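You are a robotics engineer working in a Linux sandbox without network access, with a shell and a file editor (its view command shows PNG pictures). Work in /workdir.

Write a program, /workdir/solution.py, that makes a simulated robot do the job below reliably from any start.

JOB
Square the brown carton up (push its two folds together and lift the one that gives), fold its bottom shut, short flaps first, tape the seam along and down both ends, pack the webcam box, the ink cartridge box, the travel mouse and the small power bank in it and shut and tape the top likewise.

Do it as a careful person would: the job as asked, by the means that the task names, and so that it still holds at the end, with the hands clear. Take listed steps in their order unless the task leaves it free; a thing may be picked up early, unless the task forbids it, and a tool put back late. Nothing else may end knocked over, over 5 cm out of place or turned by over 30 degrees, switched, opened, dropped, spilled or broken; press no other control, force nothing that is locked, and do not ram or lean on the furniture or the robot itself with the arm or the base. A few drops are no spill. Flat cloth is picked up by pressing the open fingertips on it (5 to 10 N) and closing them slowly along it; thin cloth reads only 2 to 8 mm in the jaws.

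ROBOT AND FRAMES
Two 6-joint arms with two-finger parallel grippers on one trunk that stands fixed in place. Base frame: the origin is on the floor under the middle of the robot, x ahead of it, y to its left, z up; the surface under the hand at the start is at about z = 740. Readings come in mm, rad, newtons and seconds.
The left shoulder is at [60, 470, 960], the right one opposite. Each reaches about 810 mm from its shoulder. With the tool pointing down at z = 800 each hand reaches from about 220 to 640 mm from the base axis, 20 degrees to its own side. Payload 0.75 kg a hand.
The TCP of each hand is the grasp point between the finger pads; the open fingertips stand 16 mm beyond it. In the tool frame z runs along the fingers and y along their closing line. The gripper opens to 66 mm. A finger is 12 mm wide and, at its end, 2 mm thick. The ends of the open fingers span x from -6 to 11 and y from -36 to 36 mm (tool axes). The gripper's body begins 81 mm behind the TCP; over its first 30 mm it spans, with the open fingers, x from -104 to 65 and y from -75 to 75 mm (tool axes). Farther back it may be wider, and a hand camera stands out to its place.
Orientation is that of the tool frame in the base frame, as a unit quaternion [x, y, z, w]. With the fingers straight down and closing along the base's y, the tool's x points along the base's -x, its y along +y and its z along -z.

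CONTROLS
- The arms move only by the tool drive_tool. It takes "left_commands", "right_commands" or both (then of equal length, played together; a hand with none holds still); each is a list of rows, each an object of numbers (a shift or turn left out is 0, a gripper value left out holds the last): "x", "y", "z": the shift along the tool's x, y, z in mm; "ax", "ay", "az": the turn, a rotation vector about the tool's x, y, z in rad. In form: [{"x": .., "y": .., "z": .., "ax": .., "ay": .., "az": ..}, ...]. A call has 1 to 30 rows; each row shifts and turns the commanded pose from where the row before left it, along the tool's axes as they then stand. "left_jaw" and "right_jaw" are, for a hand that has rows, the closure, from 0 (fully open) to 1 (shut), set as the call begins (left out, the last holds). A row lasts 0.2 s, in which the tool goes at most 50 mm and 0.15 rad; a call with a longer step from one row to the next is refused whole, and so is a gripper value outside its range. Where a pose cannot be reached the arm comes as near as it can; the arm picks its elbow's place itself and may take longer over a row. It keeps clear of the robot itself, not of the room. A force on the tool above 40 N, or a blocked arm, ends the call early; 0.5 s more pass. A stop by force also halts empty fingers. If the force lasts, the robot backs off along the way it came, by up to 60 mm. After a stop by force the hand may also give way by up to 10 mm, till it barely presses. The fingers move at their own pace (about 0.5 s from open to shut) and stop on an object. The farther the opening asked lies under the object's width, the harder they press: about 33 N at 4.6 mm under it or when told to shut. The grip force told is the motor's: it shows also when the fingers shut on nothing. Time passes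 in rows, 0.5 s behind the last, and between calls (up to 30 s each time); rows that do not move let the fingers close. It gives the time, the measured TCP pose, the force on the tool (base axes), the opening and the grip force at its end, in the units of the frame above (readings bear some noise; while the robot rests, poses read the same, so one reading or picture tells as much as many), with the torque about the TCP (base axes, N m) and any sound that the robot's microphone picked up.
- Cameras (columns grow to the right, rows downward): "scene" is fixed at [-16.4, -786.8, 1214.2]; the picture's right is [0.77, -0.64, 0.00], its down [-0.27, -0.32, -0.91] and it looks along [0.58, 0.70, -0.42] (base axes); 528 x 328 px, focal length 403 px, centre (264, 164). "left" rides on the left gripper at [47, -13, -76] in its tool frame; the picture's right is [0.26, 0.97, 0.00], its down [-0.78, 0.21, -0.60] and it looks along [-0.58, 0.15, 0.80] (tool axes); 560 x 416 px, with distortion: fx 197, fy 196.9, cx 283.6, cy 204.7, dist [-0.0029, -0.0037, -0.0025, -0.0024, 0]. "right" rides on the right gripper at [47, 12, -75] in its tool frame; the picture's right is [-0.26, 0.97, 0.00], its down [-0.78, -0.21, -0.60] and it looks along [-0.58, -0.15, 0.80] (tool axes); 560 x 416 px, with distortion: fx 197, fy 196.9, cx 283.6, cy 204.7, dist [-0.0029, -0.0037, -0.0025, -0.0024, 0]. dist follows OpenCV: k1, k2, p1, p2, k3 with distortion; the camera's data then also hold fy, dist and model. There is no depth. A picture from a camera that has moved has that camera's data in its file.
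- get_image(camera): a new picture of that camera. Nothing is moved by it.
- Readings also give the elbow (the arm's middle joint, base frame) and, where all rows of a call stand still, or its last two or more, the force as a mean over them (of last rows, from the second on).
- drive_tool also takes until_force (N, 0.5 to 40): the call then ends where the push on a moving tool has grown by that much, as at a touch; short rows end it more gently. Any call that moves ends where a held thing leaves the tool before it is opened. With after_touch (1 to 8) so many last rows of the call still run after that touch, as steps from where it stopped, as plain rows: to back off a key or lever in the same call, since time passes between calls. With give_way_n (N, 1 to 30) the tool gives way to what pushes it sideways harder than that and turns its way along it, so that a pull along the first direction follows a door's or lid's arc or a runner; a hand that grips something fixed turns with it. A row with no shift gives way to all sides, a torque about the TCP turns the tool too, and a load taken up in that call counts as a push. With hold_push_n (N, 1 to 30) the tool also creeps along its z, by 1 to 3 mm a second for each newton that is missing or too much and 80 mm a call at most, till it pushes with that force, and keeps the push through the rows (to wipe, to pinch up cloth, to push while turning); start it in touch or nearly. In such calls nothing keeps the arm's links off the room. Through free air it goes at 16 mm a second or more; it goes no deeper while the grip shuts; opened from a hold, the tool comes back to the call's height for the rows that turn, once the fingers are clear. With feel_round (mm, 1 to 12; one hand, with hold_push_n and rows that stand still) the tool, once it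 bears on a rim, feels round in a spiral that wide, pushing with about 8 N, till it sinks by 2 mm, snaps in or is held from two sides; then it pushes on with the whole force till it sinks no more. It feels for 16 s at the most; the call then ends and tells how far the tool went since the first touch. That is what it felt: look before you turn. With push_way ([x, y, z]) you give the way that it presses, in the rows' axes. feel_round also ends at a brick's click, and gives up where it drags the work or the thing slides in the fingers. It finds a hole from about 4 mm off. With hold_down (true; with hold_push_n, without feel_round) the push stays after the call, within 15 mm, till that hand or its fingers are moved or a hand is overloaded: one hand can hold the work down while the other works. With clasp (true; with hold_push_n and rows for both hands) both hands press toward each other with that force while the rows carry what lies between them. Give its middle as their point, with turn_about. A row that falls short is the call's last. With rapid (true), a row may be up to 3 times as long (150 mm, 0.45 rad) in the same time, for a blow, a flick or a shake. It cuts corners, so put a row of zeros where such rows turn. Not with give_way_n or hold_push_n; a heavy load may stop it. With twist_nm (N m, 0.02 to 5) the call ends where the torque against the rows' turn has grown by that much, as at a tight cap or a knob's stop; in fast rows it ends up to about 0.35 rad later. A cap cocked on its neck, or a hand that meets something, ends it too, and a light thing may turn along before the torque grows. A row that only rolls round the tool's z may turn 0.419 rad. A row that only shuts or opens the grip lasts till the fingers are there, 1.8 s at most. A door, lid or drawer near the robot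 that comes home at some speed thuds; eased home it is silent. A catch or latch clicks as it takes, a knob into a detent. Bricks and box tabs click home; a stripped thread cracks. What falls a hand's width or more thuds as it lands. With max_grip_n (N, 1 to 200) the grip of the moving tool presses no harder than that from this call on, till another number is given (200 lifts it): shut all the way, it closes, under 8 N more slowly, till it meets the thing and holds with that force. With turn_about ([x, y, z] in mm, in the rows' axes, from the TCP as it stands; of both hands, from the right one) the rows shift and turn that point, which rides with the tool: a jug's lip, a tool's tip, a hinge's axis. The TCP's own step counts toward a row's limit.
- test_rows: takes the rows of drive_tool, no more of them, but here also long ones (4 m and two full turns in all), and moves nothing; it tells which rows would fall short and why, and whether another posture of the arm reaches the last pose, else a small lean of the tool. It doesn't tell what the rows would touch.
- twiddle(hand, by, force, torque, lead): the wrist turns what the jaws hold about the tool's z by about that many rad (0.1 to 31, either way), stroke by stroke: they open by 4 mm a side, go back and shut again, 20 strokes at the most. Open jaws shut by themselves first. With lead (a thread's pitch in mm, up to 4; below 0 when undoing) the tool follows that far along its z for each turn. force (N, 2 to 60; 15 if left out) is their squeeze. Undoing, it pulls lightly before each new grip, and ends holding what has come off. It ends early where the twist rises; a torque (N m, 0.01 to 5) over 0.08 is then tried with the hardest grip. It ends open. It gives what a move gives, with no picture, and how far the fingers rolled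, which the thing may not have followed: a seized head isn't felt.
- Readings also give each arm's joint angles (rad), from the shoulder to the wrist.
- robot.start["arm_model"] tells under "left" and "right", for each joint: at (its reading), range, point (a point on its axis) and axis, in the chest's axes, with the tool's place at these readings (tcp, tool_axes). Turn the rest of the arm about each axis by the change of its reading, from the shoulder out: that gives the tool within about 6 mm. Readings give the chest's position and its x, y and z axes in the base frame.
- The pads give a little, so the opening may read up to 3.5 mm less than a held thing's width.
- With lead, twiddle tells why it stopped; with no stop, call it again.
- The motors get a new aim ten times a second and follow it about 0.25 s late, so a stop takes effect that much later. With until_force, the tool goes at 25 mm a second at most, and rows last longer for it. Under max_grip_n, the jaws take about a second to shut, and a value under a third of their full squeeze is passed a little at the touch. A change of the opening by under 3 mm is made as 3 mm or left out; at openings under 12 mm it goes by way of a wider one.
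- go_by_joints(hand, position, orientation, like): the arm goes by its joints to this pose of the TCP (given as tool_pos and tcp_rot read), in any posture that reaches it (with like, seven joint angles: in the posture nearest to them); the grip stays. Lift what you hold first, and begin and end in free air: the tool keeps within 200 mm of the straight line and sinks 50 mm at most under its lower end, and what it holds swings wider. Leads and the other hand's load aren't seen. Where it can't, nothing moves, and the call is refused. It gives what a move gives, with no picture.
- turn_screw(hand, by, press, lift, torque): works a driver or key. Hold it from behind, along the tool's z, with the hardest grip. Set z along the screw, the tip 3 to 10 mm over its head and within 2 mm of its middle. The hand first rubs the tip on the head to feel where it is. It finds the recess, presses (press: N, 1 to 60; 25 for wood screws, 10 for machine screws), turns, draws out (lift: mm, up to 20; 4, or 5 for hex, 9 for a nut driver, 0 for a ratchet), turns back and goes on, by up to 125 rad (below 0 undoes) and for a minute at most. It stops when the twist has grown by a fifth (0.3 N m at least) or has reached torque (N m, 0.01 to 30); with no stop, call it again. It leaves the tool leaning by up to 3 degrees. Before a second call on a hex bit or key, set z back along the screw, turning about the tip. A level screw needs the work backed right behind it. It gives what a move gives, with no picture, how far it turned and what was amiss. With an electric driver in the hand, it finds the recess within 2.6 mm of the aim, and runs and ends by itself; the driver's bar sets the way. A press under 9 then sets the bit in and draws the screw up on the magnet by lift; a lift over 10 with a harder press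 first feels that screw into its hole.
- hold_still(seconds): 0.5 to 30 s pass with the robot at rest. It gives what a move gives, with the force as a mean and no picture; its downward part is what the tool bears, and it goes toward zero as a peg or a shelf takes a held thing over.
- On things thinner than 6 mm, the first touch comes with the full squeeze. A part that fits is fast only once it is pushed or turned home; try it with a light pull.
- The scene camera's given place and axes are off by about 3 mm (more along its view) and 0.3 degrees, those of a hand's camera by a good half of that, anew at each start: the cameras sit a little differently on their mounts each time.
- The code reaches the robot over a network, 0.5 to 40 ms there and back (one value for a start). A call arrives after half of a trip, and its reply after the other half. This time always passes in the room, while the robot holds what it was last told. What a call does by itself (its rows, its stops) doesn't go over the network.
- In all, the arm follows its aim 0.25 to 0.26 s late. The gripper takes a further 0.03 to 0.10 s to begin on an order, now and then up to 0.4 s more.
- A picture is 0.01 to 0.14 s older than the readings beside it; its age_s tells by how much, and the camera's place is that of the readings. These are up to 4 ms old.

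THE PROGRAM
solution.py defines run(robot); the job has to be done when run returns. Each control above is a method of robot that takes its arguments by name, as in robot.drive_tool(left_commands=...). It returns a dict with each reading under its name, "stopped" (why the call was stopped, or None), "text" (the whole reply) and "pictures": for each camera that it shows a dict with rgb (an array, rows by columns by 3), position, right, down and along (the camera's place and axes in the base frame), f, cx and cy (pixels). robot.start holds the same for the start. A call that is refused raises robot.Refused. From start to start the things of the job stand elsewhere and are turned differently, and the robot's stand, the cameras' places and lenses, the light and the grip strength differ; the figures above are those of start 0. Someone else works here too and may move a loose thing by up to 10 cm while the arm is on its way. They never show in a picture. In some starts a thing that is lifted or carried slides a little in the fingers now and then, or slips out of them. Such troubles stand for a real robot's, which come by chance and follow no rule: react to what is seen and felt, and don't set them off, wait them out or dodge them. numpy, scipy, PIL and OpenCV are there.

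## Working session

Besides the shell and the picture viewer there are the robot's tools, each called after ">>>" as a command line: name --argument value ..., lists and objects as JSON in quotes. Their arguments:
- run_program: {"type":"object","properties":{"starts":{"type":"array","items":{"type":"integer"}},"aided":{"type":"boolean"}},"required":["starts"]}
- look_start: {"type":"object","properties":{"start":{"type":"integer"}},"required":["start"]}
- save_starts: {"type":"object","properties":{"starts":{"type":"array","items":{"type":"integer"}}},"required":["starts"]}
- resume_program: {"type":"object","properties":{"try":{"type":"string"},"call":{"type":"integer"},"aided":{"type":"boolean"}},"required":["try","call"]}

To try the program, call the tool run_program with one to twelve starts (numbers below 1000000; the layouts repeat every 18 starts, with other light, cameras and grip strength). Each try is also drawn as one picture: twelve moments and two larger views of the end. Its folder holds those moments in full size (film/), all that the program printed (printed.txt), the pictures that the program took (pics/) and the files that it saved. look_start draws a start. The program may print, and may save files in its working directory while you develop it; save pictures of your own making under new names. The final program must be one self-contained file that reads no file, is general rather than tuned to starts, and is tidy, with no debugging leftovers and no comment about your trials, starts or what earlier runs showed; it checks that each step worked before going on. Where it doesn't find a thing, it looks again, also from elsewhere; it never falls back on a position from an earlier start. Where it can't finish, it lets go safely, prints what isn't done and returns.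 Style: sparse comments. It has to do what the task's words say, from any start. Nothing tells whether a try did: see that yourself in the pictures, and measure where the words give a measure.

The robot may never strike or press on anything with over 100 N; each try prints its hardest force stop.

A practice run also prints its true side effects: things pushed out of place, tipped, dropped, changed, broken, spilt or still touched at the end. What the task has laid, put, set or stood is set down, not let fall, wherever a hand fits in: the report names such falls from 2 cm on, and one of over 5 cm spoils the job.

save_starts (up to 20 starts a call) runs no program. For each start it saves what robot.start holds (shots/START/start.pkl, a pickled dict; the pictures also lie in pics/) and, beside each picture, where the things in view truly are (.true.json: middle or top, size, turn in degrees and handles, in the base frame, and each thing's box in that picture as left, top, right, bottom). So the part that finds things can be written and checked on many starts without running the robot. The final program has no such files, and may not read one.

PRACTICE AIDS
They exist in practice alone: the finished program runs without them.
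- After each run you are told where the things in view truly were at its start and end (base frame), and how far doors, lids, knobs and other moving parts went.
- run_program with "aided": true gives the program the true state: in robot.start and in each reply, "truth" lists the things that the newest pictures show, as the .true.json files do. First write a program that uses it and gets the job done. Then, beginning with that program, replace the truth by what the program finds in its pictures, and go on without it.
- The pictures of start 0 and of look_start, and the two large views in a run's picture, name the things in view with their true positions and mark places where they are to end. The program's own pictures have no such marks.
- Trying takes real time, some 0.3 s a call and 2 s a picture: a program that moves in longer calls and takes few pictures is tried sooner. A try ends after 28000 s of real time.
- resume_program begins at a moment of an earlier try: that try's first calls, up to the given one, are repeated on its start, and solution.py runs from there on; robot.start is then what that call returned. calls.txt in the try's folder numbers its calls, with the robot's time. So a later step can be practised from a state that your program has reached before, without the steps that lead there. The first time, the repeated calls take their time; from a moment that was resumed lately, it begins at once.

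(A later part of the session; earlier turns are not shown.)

```bash
cd /workdir; sed -n 1,450p src/p5_steps.py
```

```text
# ---------------------------------------------------------------- the steps

SURVEY = ((300, 400, 1120, -45, 45, 0), (330, 470, 1100, 0, 14, 0), (300, 190, 1100, -5, 24, 0),
          (400, 260, 1100, -20, 8, 75), (420, 150, 1050, -40, 20, 0), (420, 200, 1070, -55, 22, -75),
          (480, 380, 1080, -90, 35, 0), (330, 300, 1100, -15, 8, 0), (400, 260, 1020, -35, 48, 0))
CAMERAS = HANDS + ('scene',)


class Workplace:
    """Knows where things are and looks for them."""

    def __init__(self, robot):
        self.body = Body(robot)
        self.left, self.right = self.body.arms.values()
        self.plan = Plan()
        self.carton = self.sighted = self.station = self.bare = self.wooden = None
        self.gun = self.gun_home = self.held = self.carried = None
        self.items, self.packed, self.doubts = {}, set(), []
        self.leans = cycle((33, 28, 38, 30, 36))

    def survey(self):
        views = self.body.look('scene')
        for x, y, z, azimuth, lean, roll in SURVEY:
            self.body.travel(left=(vec(x, y, z), tool(azimuth, lean, roll)), left_jaw=0, right_jaw=0,
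                             right=(vec(x, -y - 50, z), tool(-azimuth, lean, -roll)))
            views += self.body.look(*HANDS)
        views += self.body.look('scene')
        calibrate(self.body, views)
        self.take_stock(views)
        return True

    def take_stock(self, views):
        balance(self.body, views)
        front, left, self.bare = map_table(views, self.plan)
        self.wooden = (self.plan.points[..., 0] > front) & (self.plan.points[..., 1] < left)
        self.station = vec(max(375, front + 100), -30, TABLE)
        self.items = {item.name: find_item(views, item, self.plan, self.wooden) for item in ITEMS}
        self.carton, self.gun = find_flat_carton(views), find_gun(views, self.plan)
        if any(thing is None for thing in [self.carton, self.gun, *self.items.values()]):
            raise Setback('not all things are found')
        for item in self.items.values():
            self.bare |= self.wooden & (np.linalg.norm(self.plan.points - item.pose[0], axis=2) < 80)

    def travel(self, **ways):
        self.body.obstacles = [self.carton.block()]
        self.body.travel(**ways)

    def watch(self, *hands):
        """Takes hands back to where they see the carton, and gives all cameras' views."""
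        self.travel(**{hand: self.body.arms[hand].gaze(self.carton.pose[0], 430, 35) for hand in hands},
                    **{hand + '_jaw': 0 for hand in hands})
        return self.body.look(*CAMERAS)

    def locate(self, views, *guesses, shift=35, turn=14):
        """Takes the guess at the carton's state that the views bear out best."""
        for widening in (1, 3):
            found = [guess.fitted(views, widening * shift, widening * turn) for guess in guesses or [self.carton]]
            carton, quality = max(found, key=lambda result: result[0].evidence(views))
            if quality > 0.27:
                self.carton = carton
                return carton
        raise Setback('the carton is not as expected')

    def see_shear(self, views, shears):
        for _ in range(2):
            self.locate(views, max((self.carton.sheared(shear) for shear in shears), key=lambda guess: support(
                views, guess.shape(), guess.pose, np.outer(range(-30, 31, 6), np.r_[guess.pose[1][:, 0], 0, 0, 0]),
                5)[0].max()), shift=30, turn=8)
            shears = [shear for shear in self.carton.shear + np.arange(-9, 10, 3) if shear > 1]
        return self.carton.shear

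    def see_flaps(self, views, indices, angles=range(-10, 131, 7)):
        self.locate(views)
        self.carton = self.carton.with_flaps_seen(views, indices, angles)
        self.locate(views, shift=6, turn=3)
        return min(self.carton.upper[index] for index in indices)

    def at_station(self, taped):
        return Carton.standing(self.station + (10 if taped else -30) * EY, -28, taped)

    def clasp(self, spot, yaw, angle=0, gap=0, force=0, height=0, lift=0):
        """Fingertips on the long walls of the carton, which is tipped to the right by the angle."""
        away = toward(yaw - 90)
        normal, up = cos(angle) * away - sin(angle) * EZ, sin(angle) * away + cos(angle) * EZ
        height = height or self.carton.pose[0][2] - TABLE + 24
        point = spot + (76.5 - 1.5 * min(angle, 60)) * away + height * up + lift * EZ
        left, right = point - (153 + gap) * normal - 8 * up, point + gap * normal
        lean = np.interp(angle, (0, 45, 68, 86), (55, 78, 78, 56))
        return {'left': self.left.bearing(on(left, tool(yaw - 90, 45)), force * normal, left),
                'right': self.right.bearing(on(right, tool(min(90, 120 + yaw), lean), FRONT_OF_TIP), -force * normal, right)}

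    def through(self, *stages, **options):
        self.body.go(**{hand: [stage[hand] for stage in stages] for hand in HANDS}, **options)

    def slide(self, spot, yaw):
        """Clasps the standing carton and slides it to a place, where it stays clasped."""
        start = self.carton
        self.travel(**self.clasp(start.spot, start.yaw, gap=50, lift=80), left_jaw=0, right_jaw=1)
        self.through(self.clasp(start.spot, start.yaw, gap=14), rest=1)
        self.body.settle(*HANDS)
        self.through(self.clasp(start.spot, start.yaw, force=6), step=8, rest=1)
        self.through(*(self.clasp(start.spot + share * (spot - start.spot), start.yaw + share * (yaw - start.yaw), force=6)
                       for share in (0.5, 1)), step=12, rest=1)

    def recentre(self, within=20):
        """Brings the standing carton back to where both arms reach it well."""
        goal = self.at_station(bool(self.carton.lower[0]))
        for _ in range(2):
            start = self.carton
            shift, turn = goal.spot - start.spot, goal.yaw - start.yaw
            if norm(shift) < within and abs(turn) < within / 3.5:
                break
            self.slide(goal.spot + 5 * unit(shift), goal.yaw)
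            self.through(self.clasp(goal.spot, goal.yaw, gap=14), self.clasp(goal.spot, goal.yaw, gap=50, lift=80), step=15)
            self.carton = replace(start, pose=goal.pose)
            self.locate(self.watch(*HANDS))
            within *= 1.4

    def see_item(self, name, views, reach):
        item = self.items[name]
        pose, quality = fit(views, item.shape(), item.pose, sliding(20, 15))
        near = (np.linalg.norm(self.plan.points - item.pose[0], axis=2) < reach) & (self.bare | self.wooden)
        seen = replace(item, pose=pose) if quality > 0.5 else find_item(views, item, self.plan, near, 0.42)
        if seen is None and item.colour == 'white':
            seen = find_outline(views, item, self.plan, near)
        self.items[name] = seen or item
        return seen

    def search_item(self, name):
        """Looks for an item from above, then from other sides and farther afield."""
        spot, views = self.items[name].pose[0], []
        for distance, lean, swing, reach in ((280, 12, 0, 140), (330, 15, -45, 180), (420, 25, 0, 450)):
            self.travel(left=self.left.gaze(spot, distance, lean, self.left.radial(spot) + swing), left_jaw=0)
            views += self.body.look('left')
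            if self.see_item(name, views, reach):
                return self.items[name]
        raise Setback(f'the {name} is not found')


class Handling(Workplace):
    """Moves the things that are to be packed."""

    PACKING_PITCH = 25

    def blocks_but(self, name):
        return [item.block() for item in self.items.values() if item.name != name]

    def raised(self, pose):
        return moved(pose, 115 * EZ - 25 * toward(self.left.radial(pose[0])))

    def grip_merit(self, item, pose, carton=None):
        points = placed(HAND_POINTS, pose)
        return min(self.left.ease(pose), self.left.ease(self.raised(pose)), 4 * room(points, self.blocks_but(item.name)),
                   2 * (room(points, [(carton or self.carton).block()]) - 5), 40)

    def best_grip(self, item, pitches=(10, 0, 25, 38), carton=None):
        grips = [item.grip(pitch, turn) for pitch in pitches for turn in (0, 180)]
        return max(((self.grip_merit(item, grip, carton), grip) for grip in grips), key=lambda option: option[0])

    def is_parked(self, item, margin=0):
        """Out of the way of the work on the carton, and where it can be taken for packing."""
        outline = placed(corners(*((-size / 2, size / 2) for size in item.size)), item.pose)
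        limit = np.interp(np.abs(outline[:, 0] - self.station[0]), (100, 150, 190), (235, 170, 90))
        standing = self.at_station(True)
        standing = replace(standing, pose=moved(standing.pose, 20 * EY))
        return ((outline[:, 1] > limit + margin).all()
                and self.best_grip(item, [self.PACKING_PITCH], standing)[0] > 3 + margin)

    def parking_for(self, item):
        """Free places for the item, the handiest first."""
        bare = cv2.distanceTransform(self.bare.astype(np.uint8), cv2.DIST_L2, 5) * self.plan.CELL
        spots = self.plan.points[::4, ::4][bare[::4, ::4] > item.size[1] / 2 + 4]
        spots = spots[(spots[:, 1] > 120) & (np.linalg.norm(spots - self.left.shoulder, axis=1) < 700)]
        on_white = spots[:, 1] > self.plan.y[self.wooden.any(axis=0)][-1]
        costs = np.linalg.norm(spots - vec(430, 270, TABLE), axis=1) + 250 * on_white * (item.colour == 'white')
        for spot in spots[np.argsort(costs)]:
            for yaw in (-90, -65, -40, -115, 0):
                parked = replace(item, pose=(spot, rot(EZ, yaw)))
                ends = placed(corners((-1, -0.5, 0, 0.5, 1), (-1, 0, 1), (0,)) * item.size / 2, parked.pose)
                cells = np.round((ends[:, :2] - (self.plan.x[0], self.plan.y[0])) / self.plan.CELL).astype(int)
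                if ((cells < bare.shape).all() and bare[cells[:, 0], cells[:, 1]].min() > 6
                        and room(ends + 10 * EZ, self.blocks_but(item.name)) > 42 and self.is_parked(parked, 13)):
                    yield parked

    def draw_nearer(self, item):
        """Slides an item toward the left arm under a fingertip."""
        way = toward(self.left.radial(item.pose[0]) + 180)
        top = item.pose[0] + item.size[2] * EZ - 0.25 * item.size[1] * way * (not item.rounded)
        hand = 'left' if self.left.ease(self.left.touching(top)) > -12 else 'right'
        arm, length = self.body.arms[hand], np.clip(norm((top - self.left.shoulder)[:2]) - 560, 40, 110)
        if hand == 'right':
            self.travel(left=(vec(330, 400, 1050), tool(-15, 10)))
        self.travel(**{hand: arm.touching(top + 50 * EZ), hand + '_jaw': 1})
        self.body.go(rest=1, **{hand: arm.touching(top + 15 * EZ)})
        self.body.settle(hand)
        self.body.go(step=10, rest=1, **{hand: [arm.touching(top - 11 * EZ + share * length * way) for share in (0, 0.5, 1)]})
        self.body.lift(70, hand)
        self.items[item.name] = replace(item, pose=moved(item.pose, 0.8 * length * way))
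        if hand == 'right':
            self.watch('right')

    def pick(self, name, pitches=(10, 0, 25, 38)):
        """Takes an item up. While it is carried, its name and its pose in the hand are known."""
        body = self.body
        for _ in range(7):
            item = self.search_item(name)
            merit, grip = self.best_grip(item, pitches)
            if self.left.ease(grip) < 0:
                self.draw_nearer(item)
                continue
            self.travel(left=self.raised(grip))
            above = moved(grip, (item.bite + 24) * EZ)
            body.go(left=above, step=20, rest=1)
            body.settle('left', within=1.5)
            if self.still_there(item, body.look('left')):
                body.go(left=grip, step=14, rest=1)
                body.grip('left', 0, 20)
                if abs(body.opening('left') - item.size[1]) < 7:
                    position, rotation = joined(inverse(body.pose('left')), item.pose)
                    self.carried = name, (position * (1, 0, 1), rotation)
                    body.load['left'] = placed(item.shape()[0].points, self.carried[1])
                    body.go(left=[above, self.raised(grip)], step=22)
                    return
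                body.grip('left', 66)
            body.go(left=[above, self.raised(grip)], step=22)
        raise Setback(f'the {name} could not be gripped')

    def still_there(self, item, views):
        pose, quality = fit(views, item.shape(), item.pose, sliding(12, 8))
        return quality > 0.58 and abs((pose[0] - item.pose[0]) @ item.pose[1][:, 1]) < 7

    def check_held(self):
        name, held = self.carried
        if self.body.opening('left') < self.items[name].size[1] - 12:
            self.release(66)
            raise Setback(f'the {name} has slipped out')

    def release(self, width):
        self.body.grip('left', width, 20)
        self.body.load['left'], self.carried = np.zeros((0, 3)), None

    def put_down(self):
        body, (name, held) = self.body, self.carried
        for parked in self.parking_for(self.items[name]):
            poses = [joined((parked.pose[0], parked.pose[1] @ rot(EZ, turn)), inverse(held)) for turn in (0, 180)]
            pose = max(poses, key=lambda pose: self.grip_merit(parked, pose))
            if self.grip_merit(parked, pose) > 0:
                break
        else:
            parked, pose = self.items[name], joined(self.items[name].pose, inverse(held))
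        self.check_held()
        self.travel(left=self.raised(pose))
        self.items[name] = parked
        self.check_held()
        body.go(left=[moved(pose, 60 * EZ), moved(pose, 25 * EZ)], step=20, rest=1)
        body.settle('left')
        body.go(left=moved(pose, -4 * EZ), step=10, rest=1)
        self.release(66)
        body.go(left=[moved(pose, 55 * EZ), self.raised(pose)], step=22)

    def park(self, name):
        self.pick(name)
        self.put_down()

    def clear_table(self):
        self.watch('right')
        for _ in range(2 * len(self.items)):
            astray = [item for item in self.items.values() if not self.is_parked(item)]
            if not astray:
                return True
            item = max(astray, key=lambda item: self.best_grip(item)[0] + item.pose[0][1] / 50)
            self.park(item.name)
            self.search_item(item.name)
        raise Setback('the things are still in the way')

    def stow(self, name, x, tilt, floor):
        """Sets an item down in the carton, across it, with the hand tilted away from the nearer end."""
        body = self.body
        self.locate(self.watch('left'))
        self.recentre(28)
        carton = self.carton
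        if self.best_grip(self.search_item(name), [self.PACKING_PITCH])[0] < 0:
            self.park(name)
        self.pick(name, [self.PACKING_PITCH])
        held, (along, across, _) = self.carried[1], carton.pose[1].T

        def pose(x, y, z, tilt):
            return carton.rim(x, y, z), rot(across, -tilt) @ tool(carton.yaw - 90, self.PACKING_PITCH)

        self.travel(left=pose(0, 150, 190, 10))
        body.go(left=[pose(0, -10, 175, 10), pose(0, -15, 135, 10)], step=25, rest=1)
        self.check_held()
        down = pose(x, -30, floor - 98 - (tool(0, self.PACKING_PITCH) @ held[0])[2] + 20 * sin(tilt), tilt)
        above = moved(down, (carton.rim(0, 0, 40)[2] - down[0][2]) * (EZ - 0.5 * sin(tilt) * along))
        body.go(left=above, step=15, rest=1)
        body.settle('left')
        body.go(left=down, step=10, rest=1)
        self.check_held()
        self.release(min(66, self.items[name].size[1] + 8))
        body.go(left=[above, pose(0, -15, 150, 10)], step=20)

    def is_packed(self, name):
        """Looks into the carton for the item's colour."""
        self.travel(left=self.left.gaze(self.carton.rim(0, 0, -10), 330, 14), left_jaw=0)
        view, = self.body.look('left')
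        inside = self.carton.rim(0, 0, -45) + corners(range(-100, 101, 4), range(-68, 69, 4), (0,)) @ self.carton.pose[1].T
        return 16 * view.read(coloured(view.shades(), self.items[name].colour), inside[None]).sum() > 250

    def pack(self):
        ink, webcam, mouse, bank = self.items
        for name, x, tilt, base in ((ink, -16, 0, None), (webcam, 48, 14, None), (mouse, 48, 14, webcam),
                                    (bank, -12, 0, ink)):
            if name not in self.packed:
                self.stow(name, x, tilt, self.items[base].size[2] if base else 0)
                if not self.is_packed(name):
                    raise Setback(f'the {name} is not seen in the carton')
                self.packed.add(name)
        return True


class Shaping(Workplace):
    """Opens the carton up and turns it about."""

    OVERBEND = 128

    def drag(self, goal):
        """Slides the flat carton along under the fingertips."""
        for attempt in range(6):
            start, turn = self.carton.spot, wrap(-90 - self.carton.yaw)
            if norm(goal - start) < 20 + 4 * attempt and abs(turn) < 4 + 1.5 * attempt:
                return
            turn += np.clip(turn, -4, 4)
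            spots, shift = {'left': -85, 'right': 95}, goal - start
            if self.left.ease(self.left.touching(start - 85 * toward(self.carton.yaw))) < 0:
                spots, shift, turn = {'right': 0}, shift * max(0.4, 1 - 60 / norm(shift)), 0

            def poses(share, height):
                along = toward(self.carton.yaw + share ** 2 * turn)
                return {hand: self.body.arms[hand].touching(start + share * shift + x * along + height * EZ)
                        for hand, x in spots.items()}

            self.travel(**poses(0, 70), **{hand + '_jaw': 1 for hand in spots})
            self.body.go(step=15, rest=1, **poses(0, -4))
            self.body.go(step=15, rest=1, **{hand: [poses(share, -4)[hand] for share in (0.3, 0.55, 0.8, 1)]
                                             for hand in spots})
            self.body.go(**poses(1, 70))
            self.carton = Carton.lying(start + shift, self.carton.yaw + turn, 2)
            self.locate(self.watch(*HANDS), shift=45, turn=16)
        raise Setback('the flat carton does not slide to its place')

    def stop_finger(self, lean, depth=8):
        along = toward(self.carton.yaw)
        return on(self.carton.spot - 122 * along - depth * EZ, tool(self.carton.yaw, lean, -90))

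    def pop(self, lean):
        """Pushes the folds together, harder each time, and lifts the right one till it gives."""
        body, flat = self.body, self.carton

        def finger(overlap, height):
            return on(flat.spot + (268 - overlap) * toward(flat.yaw) + height * EZ, tool(flat.yaw + 190, lean),
                      BACK_OF_TIP)

        self.travel(left=moved(self.stop_finger(30), 75 * EZ), right=finger(-12, 65), left_jaw=1, right_jaw=1)
        body.settle(*HANDS)
        body.go(left=self.stop_finger(30), right=finger(-12, -4), step=15, rest=1)
        for overlap in (26, 34, 42, 52):
            body.go(right=[finger(overlap - 8, 0), finger(overlap - 3, 18), finger(overlap, 33)], step=8, rest=3)
            views = body.look(*CAMERAS)
            self.carton = max((flat.sheared(shear) for shear in range(2, 40, 3)), key=lambda c: c.evidence(views, 3))
            if self.carton.shear > 7:
                return True
            body.go(right=[finger(-5, 30), finger(-10, -4)], step=15)
        body.lift(70, *HANDS)
        self.carton = flat
        return False

    def raise_walls(self):
        """Leads the fold up its arc, then bends the walls past square so that they spring back to it."""
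        body, yaw = self.body, self.carton.yaw
        along = toward(yaw)

        def finger(angle, push, down=0):
            wall = cos(angle) * along + sin(angle) * EZ
            point = self.carton.spot + 110 * along + 3 * EZ + (150 - down) * wall
            return on(point - push * unit(220 * along + 150 * wall), tool(yaw + 190, 33), FRONT_OF_TIP)

        def presser(angle, height):
            point = self.carton.spot + (30 + 150 * cos(angle)) * along + (6 + 150 * sin(angle) + height) * EZ
            return on(point, tool(yaw, 25, -90))

        for angle, push, lean in ((20, 28, 30), (35, 26, 33), (50, 24, 38), (65, 22, 44), (78, 20, 48), (90, 18, 50)):
            if angle > self.carton.shear:
                body.go(left=self.stop_finger(lean, 6), right=finger(angle, push), step=8, rest=1)
        body.go(right=finger(92, 12, 10), step=8, rest=1)
        aside = self.carton.spot - 180 * along
        body.go(left=[on(aside + 40 * EZ, tool(yaw, 45, -90)), on(aside - 20 * along + 200 * EZ, tool(yaw, 30, -90))])
        if self.see_shear(body.look(*CAMERAS), range(2, 100, 7)) < 60:
            raise Setback('the walls have not risen')
        body.go(left=[presser(92, 30), presser(94, -26)], step=14, rest=1)
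        body.go(right=finger(87, -60, -40), step=15)
        top, angle, short = body.pose('left')[0][2], 94, 20
        while short > 2 and angle < 140:
            angle += min(12, 0.7 * short + 1)
            body.go(left=presser(angle, -24 + 0.35 * (angle - 105)), step=10, rest=2)
            short = self.OVERBEND - 90 - np.degrees(np.arccos(min(1, 1 - (top - body.pose('left')[0][2]) / 150)))
        body.wait(1.5)
        body.go(left=[presser(angle, -14) for angle in (120, 105, 90)], step=7, rest=1)
        body.go(left=presser(90, 70))

    def square_up(self):
        if self.see_shear(self.watch(*HANDS), range(2, 115, 7)) > 70:
            return True
        if self.carton.shear < 12:
            self.carton = self.carton.sheared(2)
            self.drag(vec(max(380, self.station[0] - 10), -20, TABLE))
        if self.carton.shear >= 12 or self.pop(next(self.leans)):
            self.raise_walls()

    def reorient(self, move, goal):
        """Makes the move unless the carton is seen upright or lying as the goal is."""
        self.locate(self.watch(*HANDS), self.carton, *self.doubts, shift=45, turn=16)
        self.doubts = []
        if self.carton.upright == goal.upright:
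            return True
        self.doubts = [goal]
        move(goal)
        self.carton, self.doubts = goal, [self.carton]

    def stand_up(self, taped):
        return self.reorient(self.lift_by_flap, self.at_station(taped))

    def lay_down(self):
        return self.reorient(self.tip_over, Carton.lying(self.station + vec(15, -113, 0), 0, lower=(90,) * 4))

    def lift_by_flap(self, standing):
        """Pinches the topmost flap at one end of the lying carton and sets the carton on its other end."""
        body, lying = self.body, self.carton
        along, outward = lying.pose[1][:, 0], (1 if standing.lower[0] else -1) * lying.pose[1][:, 2]
        hinge = lying.pose[0] + 77 * sin(lying.shear) * EZ + 75 * cos(lying.shear) * along + 50.5 * outward
        foot = standing.pose[0][2] - TABLE

        def pinch(bend, lean, back=0):
            flap = cos(bend) * outward + sin(bend) * EZ
            fingers = sin(lean) * along - cos(lean) * flap
            return hinge + 50 * flap - back * fingers, frame(fingers, np.cross(along, fingers))

        def carried(share, lift=25, back=0):
            turn = rot(EZ, share ** 1.3 * wrap(standing.yaw - 4 - lying.yaw)) @ rot(np.cross(outward, EZ), 90 * share)
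```

```bash
cd /workdir; sed -n 451,880p src/p5_steps.py
```

```text
            centre = lying.pose[0] + share * (standing.pose[0] - 10 * EX - lying.pose[0]) - 30 * sin(180 * share) * EX
            centre[2] = TABLE + 77 * cos(90 * share) + foot * sin(90 * share) + lift
            position, rotation = pinch(20 - 18 * share, 22 + 10 * share, back)
            return centre + turn @ (position - lying.pose[0]), turn @ rotation

        self.travel(left=pinch(20, 22, 70), left_jaw=0)
        body.settle('left')
        body.go(left=pinch(20, 22), step=18, rest=1)
        body.grip('left', 0)
        body.go(left=[carried(share) for share in (0.15, 0.3, 0.45, 0.6, 0.8, 1)], step=22, rest=2)
        body.settle('left', within=6)
        body.go(left=carried(1, -2), step=8, rest=1)
        body.grip('left', 40)
        body.go(left=carried(1, 0, 90), step=20)

    def tip_over(self, lying):
        """Squeezes the standing carton between the hands and lays it on its long wall."""
        body, goal = self.body, lying.spot + 113 * EY

        def poses(angle, **details):
            return self.clasp(goal, 0, angle, **details)

        self.slide(goal, 0)
        for angle in (15, 30, 45, 60):
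            self.through(poses(angle - 7, force=6), poses(angle, force=6), step=12, rest=1)
        self.through(poses(66, force=2), dict(poses(72), left=poses(70, gap=40)['left']), step=15)
        body.go(right=[poses(angle, height=height)['right'] for angle, height in ((80, 160), (86, 195))], step=15)
        body.go(right=moved(poses(86, height=215)['right'], 120 * EZ))


class Closing(Workplace):
    """Folds the flaps at the upper end."""

    STIFFNESS = 0.1, 0.24

    def finger(self, hand, flap, along, angle, out, off=3):
        """Shut fingers on the outer face of a flap."""
        carton, side = self.carton, self.body.arms[hand].side
        if flap > 1:
            rotation = tool(carton.yaw + (-65 if side > 0 else 85), 36, -90 * side)
        else:
            tilt = rot(carton.pose[1][:, 1], -side * np.interp(angle, (80, 165), ((24, 10)[flap], 2)))
            pitch = np.interp(angle - out / 8, (-15, 60), ((12, 36)[flap], 15 if flap and along < 0 else 12))
            rotation = tilt @ tool(carton.yaw - 90 * side, pitch)
        return on(carton.on_flap(flap, angle, out, along, off), rotation)

    def pushing(self, hand, flap, along, angle, out, force):
        pose = self.finger(hand, flap, along, angle, out)
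        return self.body.arms[hand].bearing(pose, force * self.carton.flap_way(flap, angle + 90), placed(vec(*TIP), pose))

    def above(self, hand, flap, along):
        return self.finger(hand, flap, along, min(self.carton.upper[flap], 40) / 2, 118, 36)

    def miss(self, hand, flap, along, angle, out):
        """The way from the fingertip to its place on the flap."""
        return self.carton.on_flap(flap, angle, out, along, 3) - placed(vec(*TIP), self.body.pose(hand))

    def bend(self, **jobs):
        """Folds flaps, each job being a flap, a place along it and an angle. Flaps folded less than flat end pressed.

        The fingers keep in step and at first slide toward the hinges, so that they press the carton down
        rather than push it away."""
        body, rest = self.body, self.carton.upper
        body.go(rest=1, **{hand: [self.above(hand, flap, along), self.finger(hand, flap, along, rest[flap], 65, 16)]
                           for hand, (flap, along, _) in jobs.items()})
        body.settle(*jobs)
        trim = dict.fromkeys(jobs, np.zeros(3))
        for turn in (3, 12, 22, 33, 46, 60, 75, 90, 110, 130, 145, 165):
            aims = {hand: (flap, along, min(rest[flap] + turn, last), np.interp(turn, (3, 60), (63, 52)) - 4 * (flap < 2))
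                    for hand, (flap, along, last) in jobs.items()}
            for _ in range(3):
                body.go(step=12, rest=1, **{
                    hand: moved(self.pushing(hand, *aim, 1 + self.STIFFNESS[aim[0] > 1] * min(aim[2] - rest[aim[0]], 45)),
                                trim[hand]) for hand, aim in aims.items()})
                misses = {hand: self.miss(hand, *aim) for hand, aim in aims.items()}
                trim = {hand: capped(trim[hand] + 0.7 * misses[hand], 28) for hand in jobs}
                if max(map(norm, misses.values())) < 7:
                    break
            if max(map(norm, misses.values())) > 19:
                raise Setback('a flap is caught')
            if all(aims[hand][2] == jobs[hand][2] for hand in jobs):
                break
        pressing = {hand: moved(self.pushing(hand, flap, along, last + 13, 50, 18), trim[hand] * (1, 1, 0))
                    for hand, (flap, along, last) in jobs.items() if last <= 90}
        if pressing:
            body.go(step=12, rest=1, **pressing)

    def fold_short_flaps(self, hold_far):
        """Bends them in well past flat, since they spring back. The far one may be held down instead."""
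        jobs = {'left': (0, -14, 153), 'right': (1, -21, 90) if hold_far else (1, 14, 153)}
        self.travel(left_jaw=1, right_jaw=1, **{hand: self.above(hand, *jobs[hand][:2]) for hand in HANDS})
        self.bend(**jobs)
        self.body.wait(4)
        self.body.go(step=20, **{hand: [self.finger(hand, *jobs[hand][:2], *stage) for stage in ((130, 47), (80, 47), (15, 115))]
                                 for hand in HANDS[:2 - hold_far]})
        self.carton = replace(self.carton, upper=(90, 90) + self.carton.upper[2:])

    def fold_long_flaps(self, **places):
        self.bend(**{hand: (2 + HANDS.index(hand), x, 78) for hand, x in places.items()})
        for hand in places:
            self.carton = self.carton.folded(2 + HANDS.index(hand), 88)

    def let_rise(self, hand, x):
        flap = 2 + HANDS.index(hand)
        self.body.go(**{hand: [self.finger(hand, flap, x, 45, 55, 10), self.finger(hand, flap, x, 10, 95, 0)]})
        self.carton = self.carton.folded(flap, 47)

    def straddling(self, angle, off):
        return on(self.carton.on_flap(2, angle, 42, -50, off), tool(self.carton.yaw - 10, 35), (9, 33, 16))

    def straddle(self, x):
        """While the right hand keeps its flap down, the left one comes to hold both."""
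        body = self.body
        self.let_rise('left', x)
        body.go(left=self.straddling(30, 75), left_jaw=0, rest=1)
        self.carton = replace(self.carton, shear=90)
        self.see_flaps(body.look(*CAMERAS), [2, 3], range(0, 95, 7))
        if self.carton.upper[3] < 70 or self.carton.upper[2] < 20:
            raise Setback('the long flaps have not folded')
        body.settle('left')
        body.go(left=[self.straddling(35, 25), self.straddling(65, 0), self.straddling(90, -22)], step=15, rest=1)
        body.go(right=self.finger('right', 3, 50, 90, 40, 80))
        self.carton = replace(self.carton, upper=(90, 90, 88, 88))
        if self.see_flaps(self.watch('right'), [2, 3], range(20, 95, 7)) < 75:
            raise Setback('the long flaps are not held down')

    def close_empty(self):
        for _ in range(2 * (max(self.carton.upper[2:]) < 25)):
            self.fold_short_flaps(False)
            self.see_upper_end()
            if min(self.carton.upper[:2]) > 84:
                break
        if min(self.carton.upper[:2]) < 70 and max(self.carton.upper[2:]) < 25:
            raise Setback('the short flaps do not stay down')
        self.recentre()
        self.travel(left=self.above('left', 2, 0), right=self.above('right', 3, 0), left_jaw=1, right_jaw=1)
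        lead = self.carton.upper[2] - self.carton.upper[3]
        for hands in [HANDS] if abs(lead) < 25 else zip(HANDS if lead > 0 else HANDS[::-1]):
            self.fold_long_flaps(**dict.fromkeys(hands, 0))
        self.let_rise('right', 0)
        self.fold_long_flaps(right=55)
        self.straddle(0)

    def close_packed(self):
        """The far short flap has no room to be bent in, so it is held down till a long flap lies on it."""
        if self.carton.upper[2] < 25:
            self.fold_short_flaps(True)
        else:
            self.travel(left=self.above('left', 2, -20), right=self.above('right', 3, 55), left_jaw=1, right_jaw=1)
        self.fold_long_flaps(left=-20)
        self.body.lift(105, 'right')
        self.body.go(right=self.above('right', 3, 55), rest=1)
        if self.see_flaps(self.body.look(*CAMERAS), [2], range(0, 95, 7)) < 65:
            raise Setback('a long flap is caught on the short ones')
        self.fold_long_flaps(right=55)
        self.straddle(-20)

    def see_upper_end(self):
        views = self.watch(*HANDS)
        if not self.carton.lower[0]:
            self.see_shear(views, range(78, 109, 6))
        self.see_flaps(views, [2, 3, 0, 1])

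    def close(self):
        """Ends with the left hand holding the long flaps down."""
        self.recentre(20 if self.carton.lower[0] or min(self.carton.upper[:2]) > 75 else 65)
        if min(self.carton.upper[2:]) > 78:
            self.travel(left=self.straddling(90, 70), left_jaw=0)
            self.body.settle('left')
            self.body.go(left=self.straddling(90, -22), step=15, rest=1)
        elif self.carton.lower[0]:
            self.close_packed()
        else:
            self.close_empty()


class Taping(Workplace):
    """Works the tape gun, which hangs from the right hand."""

    GRASP, PINCH = vec(46, 0, 1), vec(32, 0, -3)
    CANT = 2
    RIDE = 12
    ASIDE = vec(400, -400, 1080), tool(20)

    def in_hand(self, pivot):
        """The gun's pose in the hand once it has swung down about the pinch."""
        rotation = rot(EY, -pivot) @ np.diag(vec(1, -1, -1))
        return -rotation @ self.PINCH, rotation

    def grip_on_gun(self):
        point, yaw = placed(self.GRASP, self.gun), heading(self.gun[1][:, 0])
        poses = [(point, tool(yaw + 180 + skew)) for skew in (0, 3, -3, 6, -6, 9, -9, 12, -12, 15, -15)]
        return next(pose for pose in poses if abs(self.right.solve(self.body.command_for('right', pose))[5]) < 171)

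    def see_gun(self):
        self.travel(right=self.right.gaze(placed(vec(90, 0, 0), self.gun), 330, 8), right_jaw=0)
        gun = find_gun(self.body.look(*CAMERAS), self.plan)
        if gun is None:
            raise Setback('the tape gun is not found')
        self.gun = gun

    def take_gun(self):
        body = self.body
        self.see_gun()
        for _ in range(3):
            self.travel(right=moved(self.grip_on_gun(), 100 * EZ))
            body.go(right=moved(self.grip_on_gun(), 55 * EZ), rest=1)
            body.settle('right')
            gun, quality = fit(body.look('right', 'scene'), GUN, self.gun, sliding(12, 5))
            if quality > 0.3:
                self.gun = gun
                break
            body.lift(100, 'right')
            self.see_gun()
        grip = self.grip_on_gun()
        body.go(right=moved(grip, 35 * EZ), step=12, rest=1)
        body.settle('right', within=1.5)
        body.go(right=grip, step=10, rest=1)
        body.settle('right')
        body.grip('right', 0)
        if body.opening('right') < 10:
            raise Setback('the tape gun is not in the hand')
        self.held, self.gun_home = self.in_hand(52), self.gun_home or self.gun
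        body.load['right'] = placed(np.concatenate([lump.points for lump in GUN]), self.held)
        body.go(right=moved(grip, 250 * EZ), step=20, rest=2)
        self.travel(right=self.ASIDE)

    def pivoted(self, angle):
        return joined((np.zeros(3), rot(EY, -angle)), self.held)

    def see_gun_in_hand(self, views, anew):
        """The gun's pose in the hand. Unless it is seen anew, it has only turned about the pinch."""
        hand = self.body.pose('right')
        guesses = [joined(hand, self.pivoted(angle)) for angle in range(-28, 25, 4)]
        guesses.sort(key=lambda pose: -support(views, GUN, pose, grain=7)[0][0])
        shape, found = [Lump(lump.points - self.PINCH) for lump in GUN], []
        for gun in guesses[:2] + [joined(hand, self.held)]:
            gun = placed(self.PINCH, gun), gun[1]
            screens = [Lump(placed(lump.points, joined(inverse(gun), self.carton.pose))) for lump in self.carton.shape()]
            freedom = np.kron(np.eye(2), gun[1].T) * vec(10, 2, 7, 2, 5, 4)[:, None]
            for share in (1, 0.5):
                gun, quality = fit(views, shape, gun, share * (freedom if anew else freedom[3:] * [[1], [1], [2.5]]),
                                   screens)
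            found.append((quality, gun))
        quality, gun = max(found, key=lambda result: result[0])
        if quality < 0.25 or self.body.opening('right') < 10:
            raise Setback('the tape gun is not seen in the hand')
        return joined(inverse(hand), (placed(-self.PINCH, gun), gun[1]))

    @staticmethod
    def pivot_of(held):
        return heading(placed(ROLLER, held)[[0, 2]])

    def follow(self, view):
        """Follows the carton's small shifts in the scene camera, as the hands' cameras are too near."""
        seen, quality = (self.sighted or self.carton).fitted([view], 16, 8)
        if quality > 0.35:
            if self.sighted:
                self.carton = replace(self.carton, pose=joined(seen.pose, joined(inverse(self.sighted.pose), self.carton.pose)))
            self.sighted = seen

    def sight(self, anew=False):
        """Sees the carton and the gun. Under load only the gun's pivoting counts, as the rest springs back."""
        views = self.body.look('left', 'scene')
        self.follow(views[-1])
        seen = self.see_gun_in_hand(views, anew)
        self.held = seen if anew else self.pivoted(self.pivot_of(seen) - self.pivot_of(self.held))
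        return self.roller(seen)

    def cant_at(self, x):
        return np.interp(x, (110, 124), (self.CANT, 0))

    def roller_at(self, x, z, lean, push=(0, 0)):
        """The hand's pose with the roller over the seam, the handle leaning ahead, and pushing so."""
        along, across, _ = self.carton.pose[1].T
        point, force = self.carton.rim(x, 0, z), push[0] * along + push[1] * EZ
        gun = on(point, rot(across, -lean) @ np.c_[-EZ, along, -across] @ rot(EY, self.cant_at(x)), ROLLER)
        pose = self.right.bearing(joined(gun, inverse(self.held)), force, point)
        return moved(pose, -0.4 * (push[0] <= 0) * ((placed(ROLLER, joined(pose, self.held)) - point) @ across) * across)

    def roller(self, held=None):
        """Where the roller is, measured from the middle of the upper rim."""
        point = placed(ROLLER, joined(self.body.pose('right'), held or self.held))
        return placed(point, inverse(self.carton.pose)) - 50.5 * EZ

    def steer(self, cant, gain=0.6):
        """Brings the roller back toward the seam and its axle back to level."""
        hand, across = self.body.pose('right'), self.carton.pose[1][:, 1]
        gun = joined(hand, self.held)
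        righting = gain * (cant - np.degrees(np.arcsin(gun[1][:, 0] @ across))) * np.cross(gun[1][:, 0], across)
        lever = placed(ROLLER, gun) - hand[0]
        shift, turn = self.body.bias['right']
        self.body.bias['right'] = (shift + lever - rot(righting) @ lever - gain * np.clip(self.roller()[1], -8, 8) * across,
                                   turn + righting)

    def roll(self, *stages, step=12):
        """Leads the roller on, and tells whether tape has run out."""
        body = self.body
        body.heard = ''
        body.go(right=[self.roller_at(*stage) for stage in stages], step=step, rest=1)
        if 'snap' in body.heard:
            raise Setback('the tape has torn')
        self.steer(self.cant_at(stages[-1][0]))
        return 'rip' in body.heard

    def hover(self, *stages):
        """Brings the roller to a place off the carton, truly in line with the seam."""
        self.body.go(right=[self.roller_at(*stage) for stage in stages], step=22, rest=1)
        self.body.settle('right')

    def lean_for(self, x, z, leans):
        """The first of the leans that the arm can reach there."""
        return max(leans, key=lambda lean: min(-10, self.right.ease(self.roller_at(x, z, lean))))

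    def tape_far_end(self):
        self.travel(right=self.roller_at(120, 60, 4))
        self.locate(self.body.look('left', 'scene'), shift=14, turn=7)
        self.sighted = None
        self.sight(True)
        lean = self.lean_for(148, 20, (-8, -4, 0, 4, 8))
        self.hover((146, 32, lean), (148, 10, lean))
        self.sight(True)
        for force in (8, 10, 12):
            self.hover((146, -54, lean))
            push = -force, 0
            laid = self.roll((124, -58, lean, push), (124, -22, lean, push))
            laid |= self.roll((124, np.clip(-30 - self.roller()[2], -22, 10), lean, push))
            self.body.go(right=self.roller_at(135, -5, lean), step=22)
            if laid:
                self.hover((126, 36, -1), (102, 38, -1))
                return
        raise Setback('the tape does not take')

    def over_carton(self, x, y, z):
        return on(self.carton.rim(x, y, z), tool(self.carton.yaw - 50, 38, -90))

    def tape_top(self):
        """Once the tape holds the flaps, the left hand makes way."""
        body, press = self.body, (0, -15)
        for x in (96, 84):
            self.sight(True)
            self.hover((x, 34, -1))
            self.roll((x - 6, self.RIDE, -1, press))
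            if self.roller()[2] > 0:
                break
            self.hover((128, 0, -1), (124, 38, -1), (102, 38, -1))
        if self.roller()[2] < 0 or not self.roll((25, self.RIDE, 0, press)):
            raise Setback('the tape does not take')
        above = moved(body.pose('left'), 45 * EZ)
        body.go(left=[above, moved(above, 130 * self.carton.pose[1][:, 1]), self.over_carton(-60, 130, 110)])
        x = 25
        for goal in (-35, -85, -104):
            x += np.clip(goal - self.sight()[0], -75, 0)
            self.roll((x, self.RIDE, 0, press))
            if self.roller()[2] < 0:
                break

    def tape_near_end(self):
        """The left hand holds the carton on the seam, where the push cannot turn it."""
        body, lean = self.body, self.lean_for(-140, -50, (82, 78, 74, 70, 66, 62))
        self.hover((-112, 36, 0), (-134, 32, 30), (-146, 14, 60), (-146, -8, lean))
        body.go(left=[self.over_carton(0, 60, 50), self.over_carton(0, 3, 20)], left_jaw=1, rest=1)
        body.settle('left')
        body.go(left=self.left.bearing(self.over_carton(0, 3, 0), -15 * EZ, self.carton.rim(0, 3)), step=8, rest=1)
        self.sight(True)
        self.hover((-141, -18, lean))
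        laid = [self.roll((-112 - self.RIDE, z, lean, (12, 0))) for z in (-18, -44)]
        depth = -self.sight()[2]
        if depth < 56 or not any(laid):
            laid.append(self.roll((-112 - self.RIDE, max(-70, depth - 114), lean, (14, 0))))
        body.go(right=[self.roller_at(*stage) for stage in ((-155, -50, 55), (-175, 0, 25), (-160, 80, 0))], step=22)
        body.go(left=[self.over_carton(0, 10, 50), self.over_carton(30, 150, 120)])
        body.go(right=self.roller_at(-20, 95, 0))
        if not any(laid):
            raise Setback('the tape does not take')

    def lowering(self, skew, lean):
        """The hand's way in laying the gun down, roller first, so that it swings back to level."""
        yaw, pitch = heading(self.gun_home[1][:, 0]) + skew, self.pivot_of(self.held) - lean
        roller = placed(vec(100, 0, -3), self.gun_home) + 140 * toward(yaw)
        stages = [(pitch, 80), (pitch, 35)] + [(angle, 0) for angle in np.linspace(pitch, 0, 5)] + [(0, 100)]
        return [(roller + (208 * sin(angle) + height) * EZ - 208 * cos(angle) * toward(yaw), tool(yaw, lean, 180))
                for angle, height in stages]

    def return_gun(self):
        body = self.body

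        def merit(way):
            twist = np.ptp([self.right.solve(pose)[5] for pose in way])
            return min(-10, 90 - twist, *map(self.right.ease, way))

        way = max((self.lowering(skew, lean) for skew in sorted(range(-20, 21, 4), key=abs) for lean in (12, 0, 24)),
                  key=merit)
        self.travel(right=self.ASIDE)
        self.travel(right=way[0])
        body.go(right=way[1], rest=1)
        body.settle('right')
        body.go(right=way[2:-1], step=15, rest=1)
        body.grip('right', 66)
        body.load['right'] = np.zeros((0, 3))
        self.held, self.gun = None, self.gun_home
        body.go(right=way[-1])

    def seal(self):
        """Up the far end, along the seam and down the near end, in one strip."""
        self.take_gun()
        self.tape_far_end()
        self.tape_top()
        self.tape_near_end()
        self.return_gun()

    def is_taped(self):
        carton = self.carton
        self.travel(left=self.left.gaze(carton.rim(-90, 0, -10), 380, 35),
                    right=self.right.gaze(carton.rim(111, 0, -20), 270, 45, carton.yaw + 125))
        covers = self.tape_cover(self.body.look(*CAMERAS))
        self.watch('right')
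        return min(covers) > 0.7

    def tape_cover(self, views):
        return [1]

    def tidy_gun(self):
        self.see_gun()
        shift = placed(vec(100, 0, 0), self.gun) - placed(vec(100, 0, 0), self.gun_home)
        if norm(shift) < 35 and norm(turn_between(self.gun[1], self.gun_home[1])) < 25:
            return True
        self.take_gun()
        self.return_gun()
```

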